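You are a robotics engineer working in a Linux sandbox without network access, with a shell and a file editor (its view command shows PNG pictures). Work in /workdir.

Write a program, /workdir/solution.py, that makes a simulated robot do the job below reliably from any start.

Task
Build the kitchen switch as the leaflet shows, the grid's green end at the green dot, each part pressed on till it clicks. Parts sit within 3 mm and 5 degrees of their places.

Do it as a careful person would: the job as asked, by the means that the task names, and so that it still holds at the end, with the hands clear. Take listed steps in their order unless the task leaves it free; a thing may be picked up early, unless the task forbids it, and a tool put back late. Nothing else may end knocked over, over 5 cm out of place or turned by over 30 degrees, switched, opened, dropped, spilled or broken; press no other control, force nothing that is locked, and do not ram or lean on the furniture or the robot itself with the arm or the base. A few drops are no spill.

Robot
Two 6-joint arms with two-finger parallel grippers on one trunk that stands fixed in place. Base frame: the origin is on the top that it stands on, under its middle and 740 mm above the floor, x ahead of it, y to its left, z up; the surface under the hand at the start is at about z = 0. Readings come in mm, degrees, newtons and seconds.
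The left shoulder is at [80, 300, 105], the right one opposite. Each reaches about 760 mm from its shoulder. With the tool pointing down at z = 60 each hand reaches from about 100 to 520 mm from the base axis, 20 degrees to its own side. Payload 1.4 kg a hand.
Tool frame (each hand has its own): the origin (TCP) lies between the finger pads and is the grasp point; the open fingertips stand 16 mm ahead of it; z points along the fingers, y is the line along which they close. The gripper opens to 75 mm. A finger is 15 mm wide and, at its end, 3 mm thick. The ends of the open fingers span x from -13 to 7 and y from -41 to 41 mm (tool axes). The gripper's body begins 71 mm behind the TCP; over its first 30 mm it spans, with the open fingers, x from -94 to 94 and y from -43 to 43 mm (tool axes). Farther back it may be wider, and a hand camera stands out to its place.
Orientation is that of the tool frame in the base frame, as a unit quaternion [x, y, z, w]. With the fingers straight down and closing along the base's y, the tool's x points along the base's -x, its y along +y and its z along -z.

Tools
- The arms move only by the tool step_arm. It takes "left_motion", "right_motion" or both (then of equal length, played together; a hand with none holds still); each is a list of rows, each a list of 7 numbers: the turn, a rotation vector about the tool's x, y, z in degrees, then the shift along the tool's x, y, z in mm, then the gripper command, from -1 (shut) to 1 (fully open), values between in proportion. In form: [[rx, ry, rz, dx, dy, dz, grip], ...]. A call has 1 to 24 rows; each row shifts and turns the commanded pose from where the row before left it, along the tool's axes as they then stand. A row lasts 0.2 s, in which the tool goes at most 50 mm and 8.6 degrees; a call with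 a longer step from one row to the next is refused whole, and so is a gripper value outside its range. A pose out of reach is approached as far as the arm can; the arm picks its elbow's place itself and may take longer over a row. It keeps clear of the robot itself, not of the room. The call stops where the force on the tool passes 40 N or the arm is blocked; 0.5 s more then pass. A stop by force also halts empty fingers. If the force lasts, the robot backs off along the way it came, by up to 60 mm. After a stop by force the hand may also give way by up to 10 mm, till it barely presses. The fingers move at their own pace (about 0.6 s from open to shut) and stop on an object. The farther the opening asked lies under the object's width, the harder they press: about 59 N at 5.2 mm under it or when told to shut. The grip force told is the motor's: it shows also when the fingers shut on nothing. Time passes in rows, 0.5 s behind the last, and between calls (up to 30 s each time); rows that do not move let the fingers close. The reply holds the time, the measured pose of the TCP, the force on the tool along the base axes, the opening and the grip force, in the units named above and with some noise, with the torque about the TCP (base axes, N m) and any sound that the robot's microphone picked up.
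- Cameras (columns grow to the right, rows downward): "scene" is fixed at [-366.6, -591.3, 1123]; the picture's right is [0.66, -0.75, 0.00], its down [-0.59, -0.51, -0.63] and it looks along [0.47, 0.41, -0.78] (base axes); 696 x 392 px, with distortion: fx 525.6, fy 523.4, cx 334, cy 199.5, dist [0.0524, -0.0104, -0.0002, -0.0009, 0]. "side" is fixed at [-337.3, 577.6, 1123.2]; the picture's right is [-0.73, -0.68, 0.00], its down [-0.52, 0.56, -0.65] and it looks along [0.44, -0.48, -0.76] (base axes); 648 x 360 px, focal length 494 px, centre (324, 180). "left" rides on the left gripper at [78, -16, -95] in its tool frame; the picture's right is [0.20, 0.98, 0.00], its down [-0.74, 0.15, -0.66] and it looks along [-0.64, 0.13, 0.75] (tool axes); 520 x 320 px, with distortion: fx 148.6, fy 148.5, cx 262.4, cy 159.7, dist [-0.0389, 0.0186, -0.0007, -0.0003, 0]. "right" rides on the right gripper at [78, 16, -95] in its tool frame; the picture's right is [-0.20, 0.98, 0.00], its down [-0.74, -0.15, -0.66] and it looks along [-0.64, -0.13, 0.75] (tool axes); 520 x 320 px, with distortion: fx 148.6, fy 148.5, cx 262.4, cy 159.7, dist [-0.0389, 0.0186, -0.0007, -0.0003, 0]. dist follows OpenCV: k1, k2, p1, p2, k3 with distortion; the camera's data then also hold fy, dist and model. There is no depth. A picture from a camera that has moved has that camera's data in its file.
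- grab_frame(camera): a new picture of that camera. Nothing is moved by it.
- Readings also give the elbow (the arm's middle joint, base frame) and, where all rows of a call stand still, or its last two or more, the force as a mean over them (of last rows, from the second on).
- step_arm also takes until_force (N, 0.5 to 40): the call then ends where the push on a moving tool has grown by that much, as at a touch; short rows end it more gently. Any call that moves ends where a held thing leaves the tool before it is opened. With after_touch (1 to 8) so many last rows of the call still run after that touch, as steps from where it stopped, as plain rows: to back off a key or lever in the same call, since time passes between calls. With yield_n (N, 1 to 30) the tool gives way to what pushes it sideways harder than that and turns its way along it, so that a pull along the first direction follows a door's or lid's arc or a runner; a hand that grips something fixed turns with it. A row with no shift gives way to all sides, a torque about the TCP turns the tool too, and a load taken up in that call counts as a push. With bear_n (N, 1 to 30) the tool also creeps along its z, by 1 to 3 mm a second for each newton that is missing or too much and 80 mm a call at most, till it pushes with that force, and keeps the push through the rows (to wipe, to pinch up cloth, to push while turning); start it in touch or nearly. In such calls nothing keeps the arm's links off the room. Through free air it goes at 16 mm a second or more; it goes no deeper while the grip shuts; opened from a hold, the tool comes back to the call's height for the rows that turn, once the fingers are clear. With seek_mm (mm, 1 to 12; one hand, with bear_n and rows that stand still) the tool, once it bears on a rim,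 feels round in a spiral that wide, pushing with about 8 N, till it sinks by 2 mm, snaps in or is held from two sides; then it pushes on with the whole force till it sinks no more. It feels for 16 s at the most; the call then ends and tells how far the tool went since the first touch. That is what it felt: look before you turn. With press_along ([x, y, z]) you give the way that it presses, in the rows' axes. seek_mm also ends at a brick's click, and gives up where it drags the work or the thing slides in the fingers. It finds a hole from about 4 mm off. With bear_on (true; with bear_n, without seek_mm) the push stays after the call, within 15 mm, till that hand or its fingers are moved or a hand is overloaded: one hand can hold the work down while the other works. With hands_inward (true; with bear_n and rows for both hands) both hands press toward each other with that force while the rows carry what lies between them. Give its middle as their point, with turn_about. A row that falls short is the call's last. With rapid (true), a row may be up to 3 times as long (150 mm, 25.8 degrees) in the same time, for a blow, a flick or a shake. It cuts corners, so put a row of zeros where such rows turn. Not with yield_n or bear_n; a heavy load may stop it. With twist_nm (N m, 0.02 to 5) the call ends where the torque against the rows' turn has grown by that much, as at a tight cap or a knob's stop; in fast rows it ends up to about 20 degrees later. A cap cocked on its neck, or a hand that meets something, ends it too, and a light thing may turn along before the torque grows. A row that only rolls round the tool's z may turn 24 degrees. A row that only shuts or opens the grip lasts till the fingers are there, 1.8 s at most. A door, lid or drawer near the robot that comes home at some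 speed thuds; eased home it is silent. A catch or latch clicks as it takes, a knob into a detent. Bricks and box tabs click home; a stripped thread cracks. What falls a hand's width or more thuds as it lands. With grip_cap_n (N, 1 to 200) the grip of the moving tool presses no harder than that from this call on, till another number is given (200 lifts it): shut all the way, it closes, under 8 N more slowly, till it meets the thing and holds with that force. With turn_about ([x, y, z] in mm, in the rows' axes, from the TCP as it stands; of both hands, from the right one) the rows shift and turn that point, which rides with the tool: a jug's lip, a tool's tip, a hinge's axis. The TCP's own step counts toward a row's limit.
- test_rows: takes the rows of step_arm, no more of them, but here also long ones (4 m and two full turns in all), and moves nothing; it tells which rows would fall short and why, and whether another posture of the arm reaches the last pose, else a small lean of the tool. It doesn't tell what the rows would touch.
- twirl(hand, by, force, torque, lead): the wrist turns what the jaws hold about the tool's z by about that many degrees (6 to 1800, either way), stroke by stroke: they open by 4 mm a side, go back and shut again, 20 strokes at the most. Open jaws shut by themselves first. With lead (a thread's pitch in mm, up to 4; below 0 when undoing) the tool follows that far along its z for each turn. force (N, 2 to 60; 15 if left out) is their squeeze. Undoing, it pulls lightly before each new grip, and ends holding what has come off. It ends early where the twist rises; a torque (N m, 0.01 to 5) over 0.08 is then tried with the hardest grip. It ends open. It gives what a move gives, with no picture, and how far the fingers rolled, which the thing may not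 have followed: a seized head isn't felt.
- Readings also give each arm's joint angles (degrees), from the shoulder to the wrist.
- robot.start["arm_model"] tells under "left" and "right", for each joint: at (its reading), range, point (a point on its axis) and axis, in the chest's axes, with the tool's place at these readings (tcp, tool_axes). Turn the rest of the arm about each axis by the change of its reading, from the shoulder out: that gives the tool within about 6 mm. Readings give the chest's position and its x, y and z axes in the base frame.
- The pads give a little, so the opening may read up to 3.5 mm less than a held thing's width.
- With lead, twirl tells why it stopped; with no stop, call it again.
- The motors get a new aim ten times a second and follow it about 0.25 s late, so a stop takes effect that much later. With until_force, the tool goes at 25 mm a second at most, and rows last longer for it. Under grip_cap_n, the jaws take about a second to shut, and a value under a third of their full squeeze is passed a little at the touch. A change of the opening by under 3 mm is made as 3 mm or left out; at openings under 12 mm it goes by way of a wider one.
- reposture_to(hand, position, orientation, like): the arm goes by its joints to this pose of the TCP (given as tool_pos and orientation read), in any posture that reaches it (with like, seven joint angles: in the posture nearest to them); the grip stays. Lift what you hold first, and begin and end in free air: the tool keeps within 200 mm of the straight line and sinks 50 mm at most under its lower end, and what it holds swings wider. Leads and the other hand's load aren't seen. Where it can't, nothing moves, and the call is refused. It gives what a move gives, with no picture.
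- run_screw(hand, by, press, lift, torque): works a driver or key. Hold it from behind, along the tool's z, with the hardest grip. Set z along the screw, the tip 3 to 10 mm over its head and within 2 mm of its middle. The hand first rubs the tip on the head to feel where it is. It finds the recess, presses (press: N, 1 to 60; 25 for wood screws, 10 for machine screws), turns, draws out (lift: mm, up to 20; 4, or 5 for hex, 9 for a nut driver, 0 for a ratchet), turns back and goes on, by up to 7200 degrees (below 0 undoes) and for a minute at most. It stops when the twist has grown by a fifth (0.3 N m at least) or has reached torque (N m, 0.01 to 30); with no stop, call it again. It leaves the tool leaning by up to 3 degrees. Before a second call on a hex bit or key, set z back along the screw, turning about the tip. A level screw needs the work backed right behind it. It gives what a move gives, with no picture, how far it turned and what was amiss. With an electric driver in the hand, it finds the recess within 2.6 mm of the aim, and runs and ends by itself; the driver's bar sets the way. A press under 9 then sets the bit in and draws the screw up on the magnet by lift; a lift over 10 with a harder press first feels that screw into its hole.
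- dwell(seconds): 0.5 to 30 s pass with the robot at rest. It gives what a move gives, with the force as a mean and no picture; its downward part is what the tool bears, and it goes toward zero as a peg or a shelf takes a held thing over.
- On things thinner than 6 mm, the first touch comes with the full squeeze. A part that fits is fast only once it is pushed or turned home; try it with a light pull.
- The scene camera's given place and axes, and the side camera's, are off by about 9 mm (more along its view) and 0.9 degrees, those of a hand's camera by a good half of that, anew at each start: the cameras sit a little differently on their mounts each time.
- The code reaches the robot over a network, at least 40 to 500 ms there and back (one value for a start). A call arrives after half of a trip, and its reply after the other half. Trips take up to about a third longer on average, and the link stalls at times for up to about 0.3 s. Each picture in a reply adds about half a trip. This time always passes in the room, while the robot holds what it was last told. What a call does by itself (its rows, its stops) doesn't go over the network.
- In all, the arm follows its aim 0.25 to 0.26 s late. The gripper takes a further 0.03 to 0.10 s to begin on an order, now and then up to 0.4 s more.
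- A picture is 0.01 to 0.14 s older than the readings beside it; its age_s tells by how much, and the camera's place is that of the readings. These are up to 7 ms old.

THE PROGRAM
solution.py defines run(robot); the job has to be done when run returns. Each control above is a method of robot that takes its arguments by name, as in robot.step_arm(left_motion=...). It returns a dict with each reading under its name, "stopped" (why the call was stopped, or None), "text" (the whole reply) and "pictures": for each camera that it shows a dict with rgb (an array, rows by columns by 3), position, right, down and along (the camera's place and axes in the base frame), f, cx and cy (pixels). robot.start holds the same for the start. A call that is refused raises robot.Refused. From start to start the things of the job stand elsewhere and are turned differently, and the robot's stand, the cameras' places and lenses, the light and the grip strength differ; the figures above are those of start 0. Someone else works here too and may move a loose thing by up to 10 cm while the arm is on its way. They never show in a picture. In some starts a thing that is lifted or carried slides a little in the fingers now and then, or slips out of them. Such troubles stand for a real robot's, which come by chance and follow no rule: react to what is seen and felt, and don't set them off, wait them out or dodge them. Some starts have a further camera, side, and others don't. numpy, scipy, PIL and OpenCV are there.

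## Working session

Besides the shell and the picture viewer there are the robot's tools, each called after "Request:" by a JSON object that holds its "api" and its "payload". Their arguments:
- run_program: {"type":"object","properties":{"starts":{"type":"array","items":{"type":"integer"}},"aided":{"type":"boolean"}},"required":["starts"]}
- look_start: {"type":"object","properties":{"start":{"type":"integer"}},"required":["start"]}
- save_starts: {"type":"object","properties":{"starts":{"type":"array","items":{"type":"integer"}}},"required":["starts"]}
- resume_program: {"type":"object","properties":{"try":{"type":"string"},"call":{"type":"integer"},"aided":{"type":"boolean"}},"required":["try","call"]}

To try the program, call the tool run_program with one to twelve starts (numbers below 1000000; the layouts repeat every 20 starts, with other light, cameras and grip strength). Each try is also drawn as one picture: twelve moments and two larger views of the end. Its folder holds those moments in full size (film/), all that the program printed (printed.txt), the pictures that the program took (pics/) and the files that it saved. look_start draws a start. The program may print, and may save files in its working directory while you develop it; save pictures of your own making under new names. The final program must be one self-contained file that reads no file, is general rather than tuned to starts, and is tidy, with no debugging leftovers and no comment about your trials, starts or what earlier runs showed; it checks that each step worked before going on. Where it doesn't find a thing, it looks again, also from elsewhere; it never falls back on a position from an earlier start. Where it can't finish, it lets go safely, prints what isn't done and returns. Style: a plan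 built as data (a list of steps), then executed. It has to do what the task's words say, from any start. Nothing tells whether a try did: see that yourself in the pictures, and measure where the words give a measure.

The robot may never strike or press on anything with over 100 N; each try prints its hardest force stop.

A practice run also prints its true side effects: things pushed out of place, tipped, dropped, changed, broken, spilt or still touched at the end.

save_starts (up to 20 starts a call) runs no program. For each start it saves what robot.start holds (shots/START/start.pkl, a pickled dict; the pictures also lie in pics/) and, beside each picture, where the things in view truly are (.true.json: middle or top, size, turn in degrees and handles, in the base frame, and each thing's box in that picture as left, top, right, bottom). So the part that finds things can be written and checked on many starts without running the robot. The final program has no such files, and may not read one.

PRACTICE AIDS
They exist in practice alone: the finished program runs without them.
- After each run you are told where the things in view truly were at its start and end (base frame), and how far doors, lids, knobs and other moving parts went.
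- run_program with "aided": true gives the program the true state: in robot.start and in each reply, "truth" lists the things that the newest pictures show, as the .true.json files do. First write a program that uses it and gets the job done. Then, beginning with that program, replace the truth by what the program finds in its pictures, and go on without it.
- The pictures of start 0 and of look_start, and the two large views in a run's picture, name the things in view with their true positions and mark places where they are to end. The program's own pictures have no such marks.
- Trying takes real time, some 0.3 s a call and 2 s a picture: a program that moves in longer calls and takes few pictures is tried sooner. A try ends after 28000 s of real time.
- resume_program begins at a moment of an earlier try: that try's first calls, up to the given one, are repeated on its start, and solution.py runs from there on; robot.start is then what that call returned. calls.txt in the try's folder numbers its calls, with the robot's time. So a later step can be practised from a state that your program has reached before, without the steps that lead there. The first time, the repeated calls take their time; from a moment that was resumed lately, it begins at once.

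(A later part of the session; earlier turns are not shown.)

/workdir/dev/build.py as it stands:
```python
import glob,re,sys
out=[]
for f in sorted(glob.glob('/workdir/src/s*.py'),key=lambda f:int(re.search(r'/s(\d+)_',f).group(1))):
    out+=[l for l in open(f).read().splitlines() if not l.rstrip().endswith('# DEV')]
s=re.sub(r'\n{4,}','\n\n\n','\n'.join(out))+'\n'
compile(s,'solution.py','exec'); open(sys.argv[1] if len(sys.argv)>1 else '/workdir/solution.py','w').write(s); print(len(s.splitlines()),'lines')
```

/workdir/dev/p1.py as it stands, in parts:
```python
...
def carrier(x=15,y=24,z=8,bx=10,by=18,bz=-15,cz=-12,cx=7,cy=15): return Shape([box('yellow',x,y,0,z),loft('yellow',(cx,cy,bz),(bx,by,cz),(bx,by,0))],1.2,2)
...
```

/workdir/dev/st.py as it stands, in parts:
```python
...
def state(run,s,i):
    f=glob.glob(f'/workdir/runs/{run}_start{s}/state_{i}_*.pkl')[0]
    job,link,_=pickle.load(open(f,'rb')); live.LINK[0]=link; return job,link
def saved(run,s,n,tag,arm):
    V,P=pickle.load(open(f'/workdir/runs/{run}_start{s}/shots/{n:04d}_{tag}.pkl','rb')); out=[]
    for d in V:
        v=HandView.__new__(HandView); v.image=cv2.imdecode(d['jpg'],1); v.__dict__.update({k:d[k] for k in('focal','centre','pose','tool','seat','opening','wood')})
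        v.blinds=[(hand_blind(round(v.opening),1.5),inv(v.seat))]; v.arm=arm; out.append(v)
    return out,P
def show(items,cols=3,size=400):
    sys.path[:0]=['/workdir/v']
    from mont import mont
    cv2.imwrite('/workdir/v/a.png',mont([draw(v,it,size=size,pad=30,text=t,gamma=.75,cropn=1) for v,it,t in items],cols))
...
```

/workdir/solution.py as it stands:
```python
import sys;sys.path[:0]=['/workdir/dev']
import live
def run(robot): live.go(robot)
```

Request:
{"api": "run_program", "payload": {"starts": [6,13,18,0,4,5,9], "aided": true}}

```text
start 6: the program ran to its end; ended at 2173 s after 817 calls; force stops 0; side effects: none; picture: runs/028_start6/film.png
truly, at the start (base frame, mm): switch mounting block middle [249.0, -115.0, 23.0], turned -30.0 degrees; switch grid middle [364.0, 132.0, 19.0], turned -94.0 degrees; dimmer module middle [341.0, -484.0, 19.0], turned -104.0 degrees; black switch module middle [299.0, -399.0, 20.0], turned 134.0 degrees; red switch module middle [373.0, -295.0, 20.0], turned 110.0 degrees; fuse module middle [412.0, -486.0, 17.0], turned -78.0 degrees; switch cover plate middle [279.0, 222.0, 16.0], turned 92.0 degrees; fuse carrier middle [420.0, -405.0, 16.0], turned 101.0 degrees; dimmer knob middle [225.0, -257.0, 10.0], turned -178.0 degrees; switch module board middle [319.0, -377.0, 13.0], turned -89.0 degrees; switch leaflet middle [583.0, -222.0, 133.0], turned -93.0 degrees; switch frame board middle [314.0, 135.0, 9.0], turned -94.0 degrees
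truly, at the end (base frame, mm): switch mounting block middle [249.0, -115.0, 23.0], turned -30.0 degrees; switch grid middle [249.0, -115.0, 47.0], turned -30.0 degrees; dimmer module middle [217.0, -97.0, 53.0], turned -30.0 degrees; black switch module middle [238.0, -109.0, 49.0], turned -30.0 degrees; red switch module middle [260.0, -121.0, 49.0], turned 150.0 degrees; fuse module middle [281.0, -134.0, 48.0], turned -31.0 degrees; switch cover plate middle [249.0, -115.0, 52.0], turned 150.0 degrees; fuse carrier middle [281.0, -133.0, 64.0], turned 149.0 degrees; dimmer knob middle [217.0, -97.0, 75.0], turned -89.0 degrees; switch module board middle [319.0, -377.0, 13.0], turned -89.0 degrees; switch frame board middle [310.0, 137.0, 9.0], turned -94.0 degrees; switch leaflet middle [583.0, -222.0, 133.0], turned -93.0 degrees
fit cover: the left arm can't reach that far
cpu 209 calls 817

start 13: the program ran to its end; ended at 2329 s after 864 calls; force stops 0; side effects: none; picture: runs/028_start13/film.png
truly, at the start (base frame, mm): switch mounting block middle [258.0, 47.0, 23.0], turned -164.0 degrees; switch grid middle [396.0, 324.0, 19.0], turned -96.0 degrees; dimmer module middle [313.0, -242.0, 21.0], turned 28.0 degrees; black switch module middle [237.0, -107.0, 20.0], turned -92.0 degrees; red switch module middle [315.0, -181.0, 20.0], turned -66.0 degrees; fuse module middle [416.0, -294.0, 16.0], turned -87.0 degrees; switch cover plate middle [265.0, 348.0, 16.0], turned -13.0 degrees; fuse carrier middle [240.0, -153.0, 16.0], turned 7.0 degrees; dimmer knob middle [368.0, -68.0, 10.0], turned -171.0 degrees; switch frame board middle [346.0, 330.0, 9.0], turned -96.0 degrees; switch module board middle [320.0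, -185.0, 13.0], turned -87.0 degrees; switch leaflet middle [603.0, 123.0, 133.0], turned -91.0 degrees
truly, at the end (base frame, mm): switch mounting block middle [258.0, 47.0, 23.0], turned -164.0 degrees; switch grid middle [258.0, 47.0, 47.0], turned -164.0 degrees; dimmer module middle [293.0, 57.0, 53.0], turned -164.0 degrees; black switch module middle [270.0, 51.0, 49.0], turned -164.0 degrees; red switch module middle [246.0, 44.0, 49.0], turned -164.0 degrees; fuse module middle [222.0, 37.0, 48.0], turned 16.0 degrees; switch cover plate middle [258.0, 47.0, 52.0], turned -164.0 degrees; fuse carrier middle [222.0, 38.0, 64.0], turned 16.0 degrees; dimmer knob middle [293.0, 57.0, 75.0], turned -132.0 degrees; switch frame board middle [345.0, 329.0, 9.0], turned -97.0 degrees; switch module board middle [320.0, -185.0, 13.0], turned -87.0 degrees; switch leaflet middle [603.0, 123.0, 133.0], turned -91.0 degrees
fit grid: the board came along with the grid
fit knob: the knob isn't seen where it should be
fit knob: the knob is no longer where it was
cpu 222 calls 864

start 18: the program ran to its end; ended at 1756 s after 708 calls; force stops 0; side effects: none; picture: runs/028_start18/film.png
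truly, at the start (base frame, mm): switch mounting block middle [236.0, 19.0, 23.0], turned 144.0 degrees; switch grid middle [388.0, 218.0, 19.0], turned 157.0 degrees; dimmer module middle [415.0, -337.0, 19.0], turned -76.0 degrees; black switch module middle [434.0, -262.0, 20.0], turned 46.0 degrees; red switch module middle [319.0, -147.0, 20.0], turned -164.0 degrees; fuse module middle [327.0, -287.0, 20.0], turned 112.0 degrees; switch cover plate middle [243.0, 266.0, 16.0], turned -89.0 degrees; fuse carrier middle [259.0, -181.0, 16.0], turned -26.0 degrees; dimmer knob middle [439.0, -172.0, 17.0], turned 171.0 degrees; switch frame board middle [336.0, 288.0, 9.0], turned -98.0 degrees; switch module board middle [330.0, -230.0, 13.0], turned -90.0 degrees; switch leaflet middle [576.0, 38.0, 133.0], turned -90.0 degrees
truly, at the end (base frame, mm): switch mounting block middle [236.0, 20.0, 23.0], turned 144.0 degrees; switch grid middle [236.0, 20.0, 47.0], turned 144.0 degrees; dimmer module middle [265.0, -2.0, 53.0], turned 144.0 degrees; black switch module middle [246.0, 12.0, 49.0], turned 144.0 degrees; red switch module middle [226.0, 27.0, 49.0], turned 144.0 degrees; fuse module middle [206.0, 41.0, 48.0], turned -36.0 degrees; switch cover plate middle [236.0, 20.0, 52.0], turned 144.0 degrees; fuse carrier middle [206.0, 41.0, 64.0], turned -36.0 degrees; dimmer knob middle [265.0, -2.0, 74.0], turned -133.0 degrees; switch frame board middle [336.0, 288.0, 9.0], turned -98.0 degrees; switch module board middle [330.0, -230.0, 13.0], turned -90.0 degrees
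fit red switch: the red switch wasn't caught well
cpu 176 calls 708

start 0: the program ran to its end; ended at 2688 s after 1176 calls; force stops 1, the hardest at 42 N; side effects: none; picture: runs/028_start0/film.png
truly, at the start (base frame, mm): switch mounting block middle [295.0, -37.0, 23.0], turned -43.0 degrees; switch grid middle [424.0, 296.0, 17.0], turned -108.0 degrees; dimmer module middle [266.0, -375.0, 21.0], turned 112.0 degrees; black switch module middle [319.0, -360.0, 20.0], turned -7.0 degrees; red switch module middle [227.0, -316.0, 20.0], turned -164.0 degrees; fuse module middle [436.0, -293.0, 20.0], turned -44.0 degrees; switch cover plate middle [263.0, 181.0, 16.0], turned -4.0 degrees; fuse carrier middle [418.0, -340.0, 16.0], turned -111.0 degrees; dimmer knob middle [397.0, -390.0, 12.0], turned -150.0 degrees; switch module board middle [330.0, -280.0, 13.0], turned -90.0 degrees; switch frame board middle [340.0, 233.0, 9.0], turned -87.0 degrees; switch leaflet middle [583.0, -17.0, 133.0], turned -91.0 degrees
truly, at the end (base frame, mm): switch mounting block middle [295.0, -37.0, 23.0], turned -43.0 degrees; switch grid middle [295.0, -37.0, 47.0], turned -43.0 degrees; dimmer module middle [268.0, -12.0, 53.0], turned 137.0 degrees; black switch module middle [286.0, -29.0, 49.0], turned -43.0 degrees; red switch module middle [304.0, -45.0, 49.0], turned 137.0 degrees; fuse module middle [322.0, -62.0, 48.0], turned 136.0 degrees; switch cover plate middle [295.0, -37.0, 52.0], turned -42.0 degrees; fuse carrier middle [322.0, -62.0, 64.0], turned 137.0 degrees; dimmer knob middle [268.0, -12.0, 74.0], turned 86.0 degrees; switch module board middle [330.0, -280.0, 13.0], turned -90.0 degrees; switch frame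 board middle [340.0, 233.0, 9.0], turned -87.0 degrees
fit red switch: the red switch is no longer where it was
fit fuse carrier: there is no way to take the fuse carrier
fit fuse carrier: there is no way to take the fuse carrier
fit fuse carrier: there is no way to take the fuse carrier
fit fuse carrier: there is no way to take the fuse carrier
[[18.8 33.4 79.8 86.9 54.  57.4]
 [18.8 33.4 79.8 86.9 54.  57.4]
 [20.1 33.4 79.8 84.5 56.6 57.4]
 [20.6 33.4 79.8 84.  57.1 57.4]
 [21.  33.4 79.8 83.6 57.5 57.4]
 [21.  33.4 79.8 83.6 57.5 57.4]
 [21.  33.4 79.8 83.6 57.5 57.4]
 [20.5 33.4 79.8 84.6 56.4 57.4]] [18.5  33.04 81.06 84.88 50.79 57.29] [17.91 35.52 76.76 88.03 50.89 56.53]
fit fuse carrier: the right arm fell short of its path
fit fuse carrier: the fuse carrier doesn't go in
fit fuse carrier: the fuse carrier doesn't go in
fit fuse carrier: the fuse carrier doesn't go in
fit fuse carrier: the fuse carrier doesn't go in
cpu 217 calls 1176

start 4: the program ran to its end; ended at 1778 s after 654 calls; force stops 0; side effects: none; picture: runs/028_start4/film.png
truly, at the start (base frame, mm): switch mounting block middle [230.0, 36.0, 23.0], turned 5.0 degrees; switch grid middle [394.0, 260.0, 14.0], turned -96.0 degrees; dimmer module middle [236.0, -208.0, 21.0], turned 144.0 degrees; black switch module middle [425.0, -105.0, 20.0], turned 150.0 degrees; red switch module middle [373.0, -278.0, 17.0], turned -78.0 degrees; fuse module middle [263.0, -112.0, 20.0], turned 0.0 degrees; switch cover plate middle [270.0, 403.0, 16.0], turned 121.0 degrees; fuse carrier middle [393.0, -165.0, 16.0], turned 77.0 degrees; dimmer knob middle [439.0, -204.0, 17.0], turned 83.0 degrees; switch frame board middle [340.0, 356.0, 9.0], turned -88.0 degrees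; switch module board middle [335.0, -168.0, 13.0], turned -86.0 degrees; switch leaflet middle [586.0, 52.0, 133.0], turned -93.0 degrees
truly, at the end (base frame, mm): switch mounting block middle [230.0, 36.0, 23.0], turned 5.0 degrees; switch grid middle [230.0, 36.0, 47.0], turned 5.0 degrees; dimmer module middle [194.0, 32.0, 53.0], turned -175.0 degrees; black switch module middle [218.0, 35.0, 49.0], turned 5.0 degrees; red switch module middle [242.0, 37.0, 49.0], turned 5.0 degrees; fuse module middle [267.0, 39.0, 48.0], turned -175.0 degrees; switch cover plate middle [230.0, 36.0, 52.0], turned 5.0 degrees; fuse carrier middle [267.0, 39.0, 64.0], turned -175.0 degrees; dimmer knob middle [194.0, 32.0, 75.0], turned -23.0 degrees; switch frame board middle [340.0, 356.0, 9.0], turned -87.0 degrees; switch module board middle [335.0, -168.0, 13.0], turned -86.0 degrees
cpu 175 calls 654

start 5: the program ran to its end; ended at 1714 s after 693 calls; force stops 0; side effects: none; picture: runs/028_start5/film.png
truly, at the start (base frame, mm): switch mounting block middle [252.0, 80.0, 23.0], turned -166.0 degrees; switch grid middle [374.0, 393.0, 16.0], turned -131.0 degrees; dimmer module middle [338.0, -160.0, 21.0], turned -104.0 degrees; black switch module middle [428.0, -278.0, 20.0], turned 0.0 degrees; red switch module middle [309.0, -91.0, 20.0], turned -157.0 degrees; fuse module middle [274.0, -294.0, 16.0], turned -90.0 degrees; switch cover plate middle [225.0, 313.0, 16.0], turned -132.0 degrees; fuse carrier middle [369.0, -197.0, 16.0], turned 61.0 degrees; dimmer knob middle [436.0, -119.0, 17.0], turned -139.0 degrees; switch frame board middle [318.0, 371.0, 9.0], turned -77.0 degrees; switch module board middle [330.0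, -180.0, 13.0], turned -90.0 degrees; switch leaflet middle [601.0, -10.0, 133.0], turned -91.0 degrees
truly, at the end (base frame, mm): switch mounting block middle [252.0, 80.0, 23.0], turned -166.0 degrees; switch grid middle [252.0, 80.0, 47.0], turned -166.0 degrees; dimmer module middle [288.0, 88.0, 53.0], turned -166.0 degrees; black switch module middle [264.0, 83.0, 49.0], turned -166.0 degrees; red switch module middle [240.0, 77.0, 49.0], turned 14.0 degrees; fuse module middle [216.0, 71.0, 48.0], turned -165.0 degrees; switch cover plate middle [252.0, 80.0, 52.0], turned -166.0 degrees; fuse carrier middle [369.0, -197.0, 16.0], turned 61.0 degrees; dimmer knob middle [436.0, -119.0, 17.0], turned -139.0 degrees; switch frame board middle [318.0, 371.0, 9.0], turned -77.0 degrees; switch module board middle [330.0, -180.0, 13.0], turned -90.0 degrees
fit grid: the grid slipped out of the fingers
fit cover: the cover slipped out of the fingers
fit fuse carrier: there is no way to take the fuse carrier
fit fuse carrier: there is no way to take the fuse carrier
fit fuse carrier: there is no way to take the fuse carrier
fit fuse carrier: there is no way to take the fuse carrier
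fit fuse carrier: there is no way to take the fuse carrier
fit fuse carrier: there is no way to take the fuse carrier
fit fuse carrier: there is no way to take the fuse carrier
fit fuse carrier: there is no way to take the fuse carrier
fit fuse carrier: there is no way to take the fuse carrier
fit fuse carrier: there is no way to take the fuse carrier
FAILED Step(action='fit', subject='fuse carrier', attempts=10)
cpu 192 calls 693

start 9: the program ran to its end; ended at 2085 s after 949 calls; force stops 0; side effects: none; picture: runs/028_start9/film.png
truly, at the start (base frame, mm): switch mounting block middle [236.0, -79.0, 23.0], turned -38.0 degrees; switch grid middle [432.0, 200.0, 16.0], turned 81.0 degrees; dimmer module middle [248.0, -423.0, 21.0], turned 24.0 degrees; black switch module middle [310.0, -430.0, 20.0], turned -142.0 degrees; red switch module middle [331.0, -330.0, 20.0], turned -167.0 degrees; fuse module middle [437.0, -265.0, 20.0], turned 14.0 degrees; switch cover plate middle [227.0, 213.0, 16.0], turned 135.0 degrees; fuse carrier middle [385.0, -424.0, 16.0], turned 13.0 degrees; dimmer knob middle [296.0, -273.0, 17.0], turned -68.0 degrees; switch module board middle [346.0, -337.0, 13.0], turned -83.0 degrees; switch frame board middle [330.0, 170.0, 9.0], turned -90.0 degrees; switch leaflet middle [603.0, -53.0, 133.0], turned -89.0 degrees
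truly, at the end (base frame, mm): switch mounting block middle [236.0, -79.0, 23.0], turned -38.0 degrees; switch grid middle [236.0, -79.0, 47.0], turned -38.0 degrees; dimmer module middle [206.0, -56.0, 53.0], turned -38.0 degrees; black switch module middle [226.0, -71.0, 49.0], turned 142.0 degrees; red switch module middle [245.0, -86.0, 49.0], turned -38.0 degrees; fuse module middle [265.0, -101.0, 48.0], turned -37.0 degrees; switch cover plate middle [236.0, -79.0, 52.0], turned 143.0 degrees; fuse carrier middle [265.0, -101.0, 64.0], turned 143.0 degrees; dimmer knob middle [206.0, -56.0, 74.0], turned -38.0 degrees; switch module board middle [346.0, -337.0, 13.0], turned -83.0 degrees; switch frame board middle [330.0, 170.0, 9.0], turned -90.0 degrees
fit cover: the cover doesn't go in
fit fuse carrier: the fuse carrier doesn't go in
fit fuse carrier: the fuse carrier doesn't go in
cpu 178 calls 949
```

```bash
cd /workdir; python3 dev/build.py /workdir/dev/fallback1.py
dev/sum 028 100 24 | grep -v "no way to take"
```

```text
2213 lines
== 028_start0: fit fuse carrier: the fuse carrier doesn't go in|fit fuse carrier: the fuse carrier doesn't go in|cpu 217 calls 1176|
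 288 SLID
 306 >> stopped in row 4 (right hand): the force on the tool passed its limit at 42 N (the readin
 342 SLID
 359 TROUBLE the red switch is no longer where it was
 550 SLID
 700 SLID
 746 >> right hand out of reach, approached as far as the arm can: row 1 (row 1: joint 4 at its e
 747 TROUBLE the right arm fell short of its path
 852 TROUBLE the fuse carrier doesn't go in
 925 TROUBLE the fuse carrier doesn't go in
 988 TROUBLE the fuse carrier doesn't go in
1060 TROUBLE the fuse carrier doesn't go in
0 125 174 264 320 424 509 616 1122 1174 
== 028_start13: fit knob: the knob isn't seen where it should be|fit knob: the knob is no longer where it was|cpu 222 calls 864|
 152 MOVED switch frame board [345.0, 329.0, 13.0] [345.0, 330.0, 9.0] -97.0 -97.0
 195 TROUBLE the board came along with the grid
 748 TROUBLE the knob isn't seen where it should be
 758 TROUBLE the knob is no longer where it was
0 127 244 326 406 485 603 649 730 862 
== 028_start18: fit red switch: the red switch wasn't caught well|cpu 176 calls 708|
 395 TROUBLE the red switch wasn't caught well
0 130 177 250 337 457 542 592 654 707 
== 028_start4: cpu 175 calls 654|
 519 SLID
0 126 179 263 343 443 500 548 605 653 
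 150 >> stopped in row 12 (left hand): the held thing left the tool; the commanded pose is now th
 151 TROUBLE the grid slipped out of the fingers
 385 SLID
 529 >> stopped in row 18 (left hand): the held thing left the tool; the commanded pose is now th
 530 TROUBLE the cover slipped out of the fingers
0 130 218 277 361 452 504 595 691 
== 028_start6: fit cover: the left arm can't reach that far|cpu 209 calls 817|
 570 TROUBLE the left arm can't reach that far
0 135 231 284 365 444 521 634 724 815 
== 028_start9: fit fuse carrier: the fuse carrier doesn't go in|fit fuse carrier: the fuse carrier doesn't go in|cpu 178 calls 949|
 606 TROUBLE the cover doesn't go in
 691 SLID
 761 TROUBLE the fuse carrier doesn't go in
 829 TROUBLE the fuse carrier doesn't go in
0 127 179 233 318 399 477 669 900 947 
```

```bash
cd /workdir; ls runs/028_start5/*.pkl runs/028_start0/*.pkl | tr '\n' ' '; dev/n 028 5 590 625 "descend"; dev/n 028 13 135 165 "descend"
```

```text
runs/028_start0/land.pkl runs/028_start0/state_1_125.pkl runs/028_start0/state_2_174.pkl runs/028_start0/state_3_264.pkl runs/028_start0/state_4_320.pkl runs/028_start0/state_5_424.pkl runs/028_start0/state_6_509.pkl runs/028_start0/state_7_616.pkl runs/028_start0/state_8_1122.pkl runs/028_start5/land.pkl runs/028_start5/state_1_130.pkl runs/028_start5/state_2_218.pkl runs/028_start5/state_3_277.pkl runs/028_start5/state_4_361.pkl runs/028_start5/state_5_452.pkl runs/028_start5/state_6_504.pkl runs/028_start5/state_7_595.pkl  595 refind block 0.54 [-0.36 0.2 0.14 -0.02 -0.05 0.02]
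 595 recognised cover 0.35 (([252.16, 79.96, 51.88]), 1)
 595 HOME? cover 0.35 0.4 0.1 0.6 True 1
 595 STEP fit fuse carrier
 606 recognised fuse carrier 0.27 (([369.37, -196.43, 16.69]), 77)
 606 HOME? fuse carrier 0.27 310.0 -48.9 88.3 False 0
 606 TROUBLE there is no way to take the fuse carrier
 606 STEP fit fuse carrier
 615 recognised fuse carrier 0.46 (([369.34, -196.89, 16.63]), 78)
 615 HOME? fuse carrier 0.46 310.4 -49.0 89.2 False 0
 615 TROUBLE there is no way to take the fuse carrier
 615 STEP fit fuse carrier
 625 recognised fuse carrier 0.50 (([369.93, -197.35, 16.39]), 79)
 625 HOME? fuse carrier 0.50 311.1 -49.3 89.8 False 0
 625 TROUBLE there is no way to take the fuse carrier
 625 STEP fit fuse carrier
 137 refind board 0.24 [-0.16 0.06 0.18 -0. 0.22 0.09]
 137 recognised grid 0.34 (([396.6 , 324.75, 20.58]), 0)
 137 HOME? grid 0.34 310.5 -26.0 67.9 False 0
 137 pry left 5.393698262139804
 141 spot 0.31 0.92 [-0.13 0.76 -0.31 1.19 0.3 0.07]
 143 land 2 0.54
 146 spot 0.31 0.89 [-0.1 0.79 -0.36 0.15 0.32 0.04]
 146 miss [0.79 -0.2 0.42]
 147 opening 47.1 48.1
 148 pry (0, -5) [-1.5 -0.1 0.6]
 149 pry (3, -5) [2.5 -0.2 2.4]
 150 pry (6, -5) [2.8 -0.5 5.]
 151 pry (9, -5) [0.1 -0.7 0.6]
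 152 MOVED switch frame board [345.0, 329.0, 13.0] [345.0, 330.0, 9.0] -97.0 -97.0
 152 pry (12, -5) [0.9 -0.6 -0.8]
 153 pry (15, -5) [-0.6 -0.2 5.]
 154 pry (18, -5) [-1.2 -0.2 4.7]
 155 pry (22, -5) [-0.5 0.2 4.3]
 156 pry (28, -5) [-1. -0.7 1.5]
 157 pry (36, -5) [-0.1 0. -0.3]
 159 pry (36, 12) [0.2 0.1 -0.6]
 160 slip? 0.38 [-0.59 -0.09 1.11 -2.38 0.01 -0.34]
 160 grasp 0.34 0.85 [0.16 0.14 0.28 -1.33 -0.12 -0.24] 47.3
 160 board stands 0.23 hangs 0.07
 160 plan 1.88 l+0(z55 o58) l-1(z0 o58) l+0(z0 o64) l+0(z40 o64)
 163 slip? 0.42 [-0.01 0.05 0.49 -1.71 -0.04 -0.26]
 163 grasp 0.41 0.85 [0.05 0.09 0.4 -1.45 -0.05 -0.24] 47.3
 164 land 1 0.72
 165 put down [0.8 -0.39 2.72 -0.84 0. 0.04] 2.7206152400955066
```

```bash
cd /workdir; dev/n 028 0 616 870 "descend|  push |slip\?|refind|HOME|STEP|land"
```

```text
 616 recognised cover 0.18 (([296.27, -36.24, 51.75]), 1)
 625 recognised fuse carrier 0.37 (([419.73, -339.41, 16.35]), 79)
 625 TROUBLE there is no way to take the fuse carrier
 634 recognised fuse carrier 0.47 (([420.01, -339.71, 16.6]), 78)
 634 TROUBLE there is no way to take the fuse carrier
 644 recognised fuse carrier 0.33 (([420.63, -339.65, 16.74]), 80)
 644 TROUBLE there is no way to take the fuse carrier
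 653 recognised fuse carrier 0.32 (([421.02, -338.99, 16.24]), 74)
 653 TROUBLE there is no way to take the fuse carrier
 662 recognised fuse carrier 0.41 (([421.64, -339.8 , 15.47]), 79)
 662 plan 4.17 r+12(z9 o33) r+10(z45 o33) r-52(z45 o40) r+25(z52 o40)
 665 spot 0.42 1.00 [0.05 -0.62 0.27 -0.17 0.54 -0.53]
 669 spot 0.53 1.00 [0.18 -0.44 0.49 -0.12 1.36 -0.36]
 669 miss [1.26 1.15 -0.28]
 670 opening 22.9 23.7
 672 grasp 0.35 0.83 [0.22 0.78 -0.01 0.07 0.7 -0.23] 22.9
 672 plan 2.67 r+12(z52 o33) r+13(z45 o33) r-52(z45 o40) r+25(z52 o40)
 675 grasp 0.32 0.82 [0.35 0.54 -0.05 0.41 0.94 -0.24] 22.9
 676 put down [0.76 -1.19 -0.49 0.52 0.14 -0.5] 0.6384808923121312
 688 recognised fuse carrier 0.47 (([335.14, -131.99, 52.32]), 79)
 688 plan 1.93 r-53(z46 o40) r+25(z52 o40)
 691 spot 0.32 1.00 [-0.58 -0.97 0.12 0.37 0.86 -0.51]
 694 spot 0.43 1.00 [-0.47 -1.57 -0.02 -0.06 0.09 -0.19]
 694 miss [1.86 0.16 0.03]
 695 opening 22.9 23.7
 697 grasp 0.27 0.69 [0.03 -0.5 -0.08 0.07 1.36 0.85] 22.9
 697 plan 0.71 r-55(z89 o40) r+23(z52 o40)
 700 grasp 0.17 0.69 [-0.31 -0.28 0.27 0.08 0.26 0.15] 22.9
 700 SLID
 700 block 0.59 [-1.54 -1.08 0.26 -0.13 0.1 0.17]
 702 peck 0.0 0.0 [-1.06 1.83 20.78 0.9 1.3 -1.97] lead [0.53 3.5 -0.34 -0.81 1.89 -0.1]
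 705 pushed [-0.96 1.77 21.94 0.78 1.8 -2.27]
 707 grasp 0.33 0.79 [0.13 -0.16 0.41 -0.04 -0.1 0.34] 22.6
 707 block 0.54 [-1.21 -0.66 0.27 -0.29 0.03 0.15]
 709 peck 0.0 0.0 [0.4 0.46 20.65 0.82 4.35 -2.16] lead [0.8 3.65 -0.88 -0.67 2.24 0.04]
 712 pushed [0.96 0.82 21.56 0.72 4.76 -2.47]
 714 grasp 0.32 0.79 [0.21 -0.2 0.59 -0.04 0.03 0.47] 22.6
 714 block 0.53 [-0.58 -0.51 0.1 -0.3 0. 0.1]
 716 peck 0.8 0.0 [1.48 0.62 18.79 0.05 1.94 -1.32] lead [0.73 3.39 -0.48 -0.87 1.54 0.24]
 719 pushed [2.01 0.55 19.62 0.33 2.06 -1.21]
 721 grasp 0.35 0.79 [0.14 -0.04 0.33 0.01 -0.19 0.11] 22.6
 721 block 0.58 [-0.77 -1.12 0.3 -0.42 0.18 0.01]
 724 peck -0.8 0.7 [-0.38 1.33 20.62 0.35 5.23 -1.81] lead [0.85 3.56 -0.74 -0.82 2.14 -0.09]
 727 pushed [0.61 1.65 21.41 0.34 5.6 -2.11]
 729 grasp 0.32 0.79 [0.01 -0.01 0.03 -0.09 -0.35 0.22] 22.6
 729 block 0.53 [-1.14 -0.41 0.25 -0.3 0.01 0.16]
 731 peck 0.1 -1.3 [1.76 -0.06 18.1 -0.4 1.73 -0.63] lead [0.56 3.67 -0.7 -0.38 1.1 0.03]
 734 pushed [2.78 -0.07 18.73 -0.17 1.84 -0.59]
 736 grasp 0.33 0.79 [0.14 0.09 0.26 0.01 -0.23 -0.12] 22.6
 736 block 0.58 [-0.53 -1.07 0.23 -0.43 0.1 0.11]
 740 peck 0.9 1.2 [0. 3.68 21.82 -0.6 5.73 -2.72] lead [0.79 3.48 -0.51 -1.23 2.4 -0.02]
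 743 pushed [-0.71 4.45 23.2 -0.53 6.33 -2.97]
 745 grasp 0.33 0.79 [-0.04 0.17 -0.19 -0.1 -0.15 -0.06] 22.6
 745 block 0.51 [-1.38 -1.02 0.2 -0.52 0.06 0.15]
 746 >> right hand out of reach, approached as far as the arm can: row 1 (row 1: joint 4 at its end (1 is at the shoulder); short by 10.0 mm and 4.0 degrees)
 746 SHORT [[18.8, 33.4, 79.8, 86.9, 54.0, 57.4], [18.8, 33.4, 79.8, 86.9, 54.0, 57.4], [20.1, 33.4, 79.8, 84.5, 56.6, 57.4], [20.6, 33.4, 79.8, 84.0, 57.1, 57.4], [21
 747 TROUBLE the right arm fell short of its path
 747 plan 0.95 r+38(z89 o40) r+33(z52 o40)
 750 grasp 0.24 0.79 [0.33 0.29 0.01 0.04 -0.27 0.31] 22.6
 750 block 0.54 [-0.7 -0.33 0.33 -0.24 0.13 0.07]
 753 peck 0.0 0.0 [-0.51 -1.84 20.23 1.02 3.46 1.17] lead [-0.86 2.68 0.19 -1.53 -2.55 -0.22]
 756 pushed [1.07 -2.32 21.15 1.24 3.92 1.6]
 758 grasp 0.26 0.79 [0.31 0.11 0.24 0.06 -0.21 0.52] 22.6
 758 block 0.58 [-1.54 -0.04 0.16 -0.3 0.3 0.06]
 762 peck 0.0 0.0 [1.59 -1.67 19.96 1.22 6.56 0.94] lead [-0.77 2.88 -0.09 -1.39 -2.42 -0.26]
 765 pushed [2.26 -1.76 20.87 1.56 7.06 1.28]
 767 grasp 0.29 0.79 [0.24 0.07 0.31 0.1 -0.28 0.48] 22.6
 767 block 0.56 [-1.49 0.4 0.2 -0.22 0.26 -0.01]
 780 peck 0.8 0.0 [1.87 -1.03 18.15 0.81 4.25 0.44] lead [-0.93 2.77 0.18 -1.44 -0.99 -0.47]
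 783 pushed [2.3 -0.97 18.87 0.55 4.39 0.46]
 785 grasp 0.30 0.79 [0.27 0.11 0.25 0.05 -0.22 0.22] 22.6
 785 block 0.59 [-0.13 0.09 0.19 -0.29 0.19 -0.11]
 794 peck -0.8 0.7 [2.67 -1.89 19.67 1.25 8.18 1.3] lead [-0.86 2.91 0.01 -1.56 -2.4 -0.15]
 797 pushed [3.43 -1.95 20.72 1.4 8.65 1.77]
 799 grasp 0.29 0.79 [0.3 0.04 0.36 0.1 -0.22 0.13] 22.6
 799 block 0.53 [-1.71 0.54 0.16 -0.24 0.27 0.08]
 812 peck 0.1 -1.3 [-5.17 -2.73 20.98 1.5 6.12 1.34] lead [-1.05 3.31 0.76 -2.09 -4.2 -0.35]
 815 pushed [-6.8 -2.99 22.31 1.53 6.71 1.44]
 817 grasp 0.25 0.79 [0.51 0.04 0.2 0.07 -0.57 0.27] 22.6
 817 block 0.50 [-0.2 -0.12 0.1 -0.36 0.29 -0.17]
 830 peck 0.9 1.2 [2.47 -1.51 17.27 1.25 1.26 1.13] lead [-1.23 3.2 0.45 -1.14 -1.37 -0.69]
 833 pushed [2.21 -1.17 17.95 0.92 1.37 0.83]
 835 grasp 0.29 0.79 [0.26 -0.01 0.33 0.17 -0.18 0.01] 22.6
 835 block 0.53 [-0.16 -0.21 0.17 -0.38 0.03 -0.06]
 839 peck -1.7 -0.3 [2.24 -0.41 17.47 0.66 2.58 -0.18] lead [-1.44 3.09 0.45 -0.92 -1.86 -0.4]
 842 pushed [2.37 -0.5 18.12 0.7 2.78 0.03]
 844 grasp 0.31 0.79 [0.31 0.07 0.25 0.02 -0.33 -0.09] 22.6
 844 block 0.54 [0.05 -0.09 0.31 -0.34 0.07 -0.]
 848 peck 1.7 -1.1 [-0.23 -2.07 20.44 1.42 5.97 1.27] lead [-1.44 3.28 0.47 -1.45 -2.21 -0.41]
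 851 pushed [-0.8 -2.14 21.52 1.4 6.34 1.46]
 852 TROUBLE the fuse carrier doesn't go in
 852 plan 1.06 r+34(z83 o40) r+33(z52 o40)
 855 grasp 0.31 0.79 [0.18 0.16 0.21 0.04 -0.34 -0.17] 22.6
 855 block 0.62 [-0.7 -0.69 0.27 -0.24 -0.03 0.15]
 861 peck 0.0 0.0 [-0.69 1.24 20.34 0.25 3.19 -2.92] lead [0.36 3.81 -0.17 -0.83 2.07 -0.34]
 864 pushed [-0.9 1.54 21.73 0.34 3.69 -3.19]
 866 grasp 0.30 0.79 [0.36 -0.11 0.59 -0.01 0.05 0.16] 22.6
 866 block 0.57 [-1.17 -0.74 0.03 -0.35 -0.02 0.18]
 869 peck 0.0 0.0 [0.92 0.59 18.42 0.65 1.5 -1.57] lead [0.58 3.68 -0.18 -0.3 1.63 -0.28]
```

```bash
cd /workdir; dev/n 028 9 669 905 "descend|  push |slip\?|refind|HOME|STEP|land|block 0"
```

```text
 669 recognised cover 0.23 (([235.65, -78.49, 51.33]), 1)
 678 recognised fuse carrier 0.48 (([386.3 , -423.45, 17.6]), 79)
 678 plan 2.14 r-46(z11 o40) r+33(z52 o40)
 682 spot 0.34 1.00 [-0.28 -0.54 -0. 0.1 -1.41 -0.27]
 685 spot 0.41 1.00 [-0.16 -0.41 0.05 -0.66 -0.98 -0.48]
 685 miss [-0.3 0.98 -0.61]
 686 opening 23.0 23.7
 688 grasp 0.24 0.64 [0.17 0.1 -0.23 -0.06 -0.04 0.15] 23.0
 688 plan 0.98 r-52(z56 o40) r+34(z52 o40)
 691 grasp 0.18 0.54 [-0.28 0.17 0.26 -0.06 -0.28 0.] 23.0
 691 SLID
 693 peck 0.0 0.0 [-1.49 0.09 14.86 -0.7 1.68 -1.72] lead [0.58 2.07 0.72 -1.55 1.24 -0.16]
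 696 pushed [-1.43 0.4 16.04 -0.74 2.02 -2.01]
 698 grasp 0.23 0.57 [-0.03 0.05 0.18 0.06 -0.18 0.33] 23.0
 701 peck 0.0 0.0 [-0.06 0.47 15.01 -1.14 4.06 -2.58] lead [0.75 1.96 0.7 -1.87 1.41 -0.08]
 704 pushed [-0.02 1.16 16.31 -1.07 4.29 -2.82]
 706 grasp 0.29 0.56 [-0.11 0.38 0.07 -0.2 -0.11 0.01] 23.0
 709 peck 0.8 0.0 [-0.07 1.41 15.13 -0.81 1.92 -1.59] lead [0.65 2.24 0.61 -1.68 1.39 -0.11]
 712 pushed [1.11 1.35 16.24 -0.94 2.22 -2.01]
 714 grasp 0.30 0.57 [-0.15 0.29 0.08 -0.14 -0.09 0.03] 23.0
 716 peck -0.8 0.7 [-0.78 0.85 14.84 -0.83 5.5 -1.47] lead [0.6 1.95 0.7 -1.94 1.46 -0.11]
 719 pushed [0.1 1.04 15.75 -0.94 5.86 -1.88]
 721 grasp 0.28 0.56 [-0.22 0.43 0.07 -0.24 0.01 -0.24] 23.0
 723 peck 0.1 -1.3 [1.48 0.63 12.53 -1.47 2.77 -0.81] lead [0.58 2.06 0.57 -1.12 1.19 -0.08]
 726 pushed [2.41 1.08 13.33 -1.32 2.76 -0.95]
 728 grasp 0.23 0.59 [-0.47 -0.3 0.03 0.16 -0.01 -0.24] 23.0
 734 peck 0.9 1.2 [-0.96 3.35 15.76 -1.27 4.94 -1.34] lead [0.45 2. 0.89 -2.18 1.41 -0.06]
 737 pushed [-0.07 3.65 17.09 -1.3 5.47 -1.86]
 739 grasp 0.27 0.58 [-0.16 -0.24 0.36 0.18 -0.26 0.08] 23.0
 747 peck -1.7 -0.3 [-1.49 -0.21 15.48 -2.34 4.41 -2.39] lead [0.87 2.07 1.03 -2.14 1.6 0.03]
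 750 pushed [-1.77 0.28 16.78 -2.28 4.81 -2.6]
 752 grasp 0.21 0.59 [-0.12 -0.14 0.26 0.17 -0.4 0.12] 23.0
 757 peck 1.7 -1.1 [3.09 0.64 12.42 -0.98 4.4 -1.73] lead [0.65 2.33 0.88 -1.38 0.45 -0.02]
 760 pushed [3.9 0.72 13.34 -0.99 4.51 -1.79]
 761 TROUBLE the fuse carrier doesn't go in
 761 plan 1.23 r+43(z82 o40) r+40(z52 o40)
 764 grasp 0.27 0.59 [-0.04 -0.22 0.32 0.15 -0.01 0.55] 23.0
 770 peck 0.0 0.0 [-1.38 -0.48 15.38 0.18 2.46 1.34] lead [-0.42 1.95 0.55 -1.79 -2.32 0.32]
 773 pushed [-1.65 -1.11 16.55 0.23 2.89 1.54]
 775 grasp 0.27 0.57 [0.26 -0.22 -0.07 0.14 0.28 0.42] 23.0
 778 peck 0.0 0.0 [-0.24 -0.77 14.61 1.43 4.9 1.95] lead [-0.35 2.06 0.45 -1.42 -2.14 0.33]
 781 pushed [-0.38 -1.32 16.14 1.43 5.33 2.2]
 783 grasp 0.21 0.56 [0.21 -0.23 -0.01 0.19 -0.06 0.37] 23.0
 785 peck 0.8 0.0 [-1.57 -1.24 15.29 1.69 2.72 1.28] lead [-0.43 2.06 0.61 -1.63 -2.2 0.21]
 788 pushed [-1.74 -1.7 16.49 1.76 3.09 1.48]
 790 grasp 0.24 0.57 [0.28 -0.22 -0.05 0.19 0.07 0.41] 23.0
 793 peck -0.8 0.7 [0.46 -1.2 14.53 2.79 4.48 2.07] lead [-0.55 2.02 0.24 -1.45 -2.48 0.33]
 796 pushed [0.28 -1.85 15.91 2.74 4.85 2.2]
 798 grasp 0.26 0.57 [0.17 -0.18 -0.08 0.17 0.2 0.63] 23.0
 802 peck 0.1 -1.3 [-2.35 -0.05 15.5 2.94 1.64 0.92] lead [-0.1 2.28 0.61 -1.35 -1.99 0.52]
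 805 pushed [-1.99 -0.8 16.86 2.91 2.05 1.21]
 807 grasp 0.23 0.56 [0.23 -0.27 0.01 0.21 0.11 0.41] 23.0
 809 peck 0.9 1.2 [-0.46 -2.3 15.13 2.89 3.86 0.94] lead [-0.35 2.02 0.48 -1.51 -2.37 0.52]
 812 pushed [0.51 -2.75 16.5 3.01 4.19 1.27]
 814 grasp 0.26 0.57 [0.19 -0.19 -0.09 0.17 0.23 0.55] 23.0
 817 peck -1.7 -0.3 [2.14 0.68 11.95 0.92 3.85 0.53] lead [-0.2 2.04 0.53 -0.85 -1.66 0.51]
 820 pushed [3.18 0.4 12.7 0.88 3.93 0.73]
 822 grasp 0.20 0.59 [-0.05 -0.14 0.32 0.12 -0.5 0.81] 23.0
 825 peck 1.7 -1.1 [-2.72 -1.38 15.86 2.22 2.99 1.14] lead [-0.37 1.91 0.88 -1.76 -2.49 0.6]
 828 pushed [-2.83 -1.82 17.39 2.17 3.39 1.34]
 829 TROUBLE the fuse carrier doesn't go in
 829 plan 2.82 r+42(z79 o40) r-36(z45 o40) r-52(z45 o40) r+25(z52 o40)
 832 grasp 0.30 0.60 [-0.25 -0.24 0.07 0.16 0.42 0.41] 23.0
 834 put down [3.19 0.57 -0.38 0.05 1.38 -0.31] 3.1009505146928404
 846 recognised fuse carrier 0.49 (([276.13, -165.15, 51.99]), 80)
 846 plan 1.97 r-54(z45 o40) r+25(z52 o40)
 850 spot 0.28 1.00 [0.54 -0.33 -0.05 0.12 0.77 1.04]
 856 spot 0.41 1.00 [0.3 -0.84 -0.18 -0.14 1.7 0.21]
 856 miss [1.37 1.79 -2.1]
 862 spot 0.36 1.00 [0.41 -0.82 -0.16 -0.48 0.79 0.42]
 862 miss [0.26 0.01 -0.06]
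 863 opening 23.3 23.7
 865 grasp 0.24 0.64 [0.75 0.24 -0.39 -0.1 -3.09 -0.28] 23.3
 865 plan 0.86 r-54(z88 o40) r+30(z52 o40)
 868 grasp 0.19 0.66 [-0.3 0.07 0.43 -0.06 -2.09 -0.21] 23.0
 874 peck 0.0 0.0 [-0.23 0.66 7.73 1.16 1.05 -0.04] lead [0.4 1.6 0.19 -0.02 -0.12 0.39]
 875 slid [0.31 -0.06 6.24 -0.11 0.21 0.23] lead [0.27 -0.03 0.94 -1.38 -0.27 0.42]
 883 stands 0.30 0.82 [-1.13 1.29 6.89 -3.12 -1.68 1.23]
 885 touch [0.55 -1.87 -5.97 -0.23 -0.63 -1.56] lead [0.08 1.98 0.86 -1.2 -0.21 0.29]
 888 >> heard: snap
 889 pressed [-0.63 -2.3 -1.53 0.66 -0.56 -1.45]
 900 recognised fuse carrier 0.59 (([264.34, -100.99, 62.97]), 1)
```

```bash
cd /workdir; grep -E "^ (697|700|707) +(slip|grasp)" runs/028_start0/notes.txt; grep -E "^ (688|691|698) +(slip|grasp)" runs/028_start9/notes.txt; cat > /tmp/t2.py <<'E'
import sys;sys.path[:0]=['/workdir/dev']
from st import *
items=[]
for s,ns in ((0,(697,700,707)),(9,(688,691,698))):
    job,link=state('028',s,7); arm=job.room.arms[1]
    for n in ns:
        V,P=saved('028',s,n,'grasp',arm); items.append((V[0],[(CARRIER,P[0])],f'{s} {n}'))
show(items,3,400)
E
python3 /tmp/t2.py
```

```text
 697    slip? 0.31 [ 0.08 -1.    4.94  0.58 -8.53  1.8 ]
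 697    grasp 0.27 0.69 [ 0.03 -0.5  -0.08  0.07  1.36  0.85] 22.9
 700    slip? 0.30 [-0.78 -0.81  7.44  0.98 -8.05  1.35]
 700    grasp 0.17 0.69 [-0.31 -0.28  0.27  0.08  0.26  0.15] 22.9
 707    slip? 0.35 [ 0.05 -0.08  2.25 -0.33 -0.27  0.51]
 707    grasp 0.33 0.79 [ 0.13 -0.16  0.41 -0.04 -0.1   0.34] 22.6
 688    slip? 0.23 [ 0.15  0.07 -1.74  0.02  0.44  0.38]
 688    grasp 0.24 0.64 [ 0.17  0.1  -0.23 -0.06 -0.04  0.15] 23.0
 691    slip? 0.28 [ 0.78  0.69  2.31 -0.52 -6.1  -0.25]
 691    grasp 0.18 0.54 [-0.28  0.17  0.26 -0.06 -0.28  0.  ] 23.0
 698    slip? 0.25 [ 0.11 -0.08  1.17  0.86 -0.59  0.83]
 698    grasp 0.23 0.57 [-0.03  0.05  0.18  0.06 -0.18  0.33] 23.0
```

View /workdir/v/a.png

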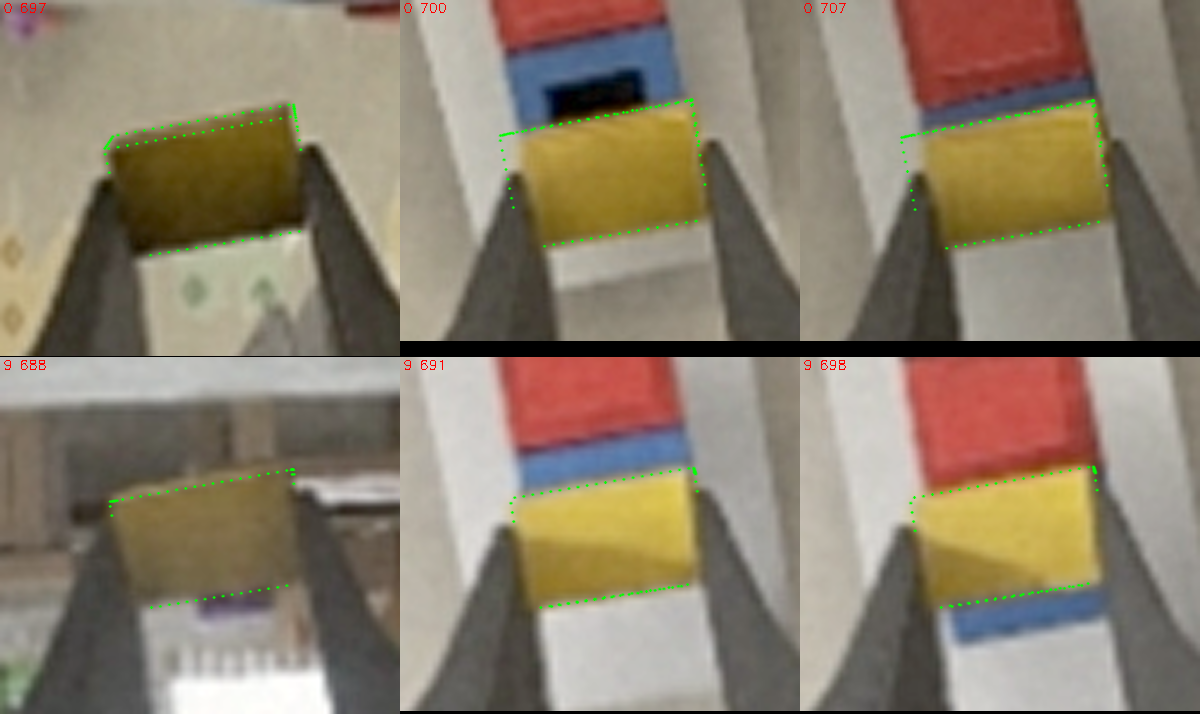

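```bash
cd /workdir; ls runs/028_start0/pics | tail -6; grep -c grab_frame runs/028_start0/calls.txt; ls runs/028_start0/pics/*.png | wc -l; head -c 600 $(ls runs/028_start0/pics/*right.json | tail -1); du -sh runs/028_start0
```

```text
971_right.json
971_right.png
979_right.json
979_right.png
994_right.json
994_right.png
266
270
{"position": [322.8, -92.4, 231.7], "right": [-0.7936, -0.5969, -0.118], "down": [-0.6066, 0.761, 0.2301], "along": [-0.0475, 0.2542, -0.9659], "f": 148.6, "cx": 262.4, "cy": 159.7, "fy": 148.5, "dist": [-0.0389, 0.0186, -0.0007, -0.0003, 0], "model": "radial", "age_s": 0.121}105M	runs/028_start0
```

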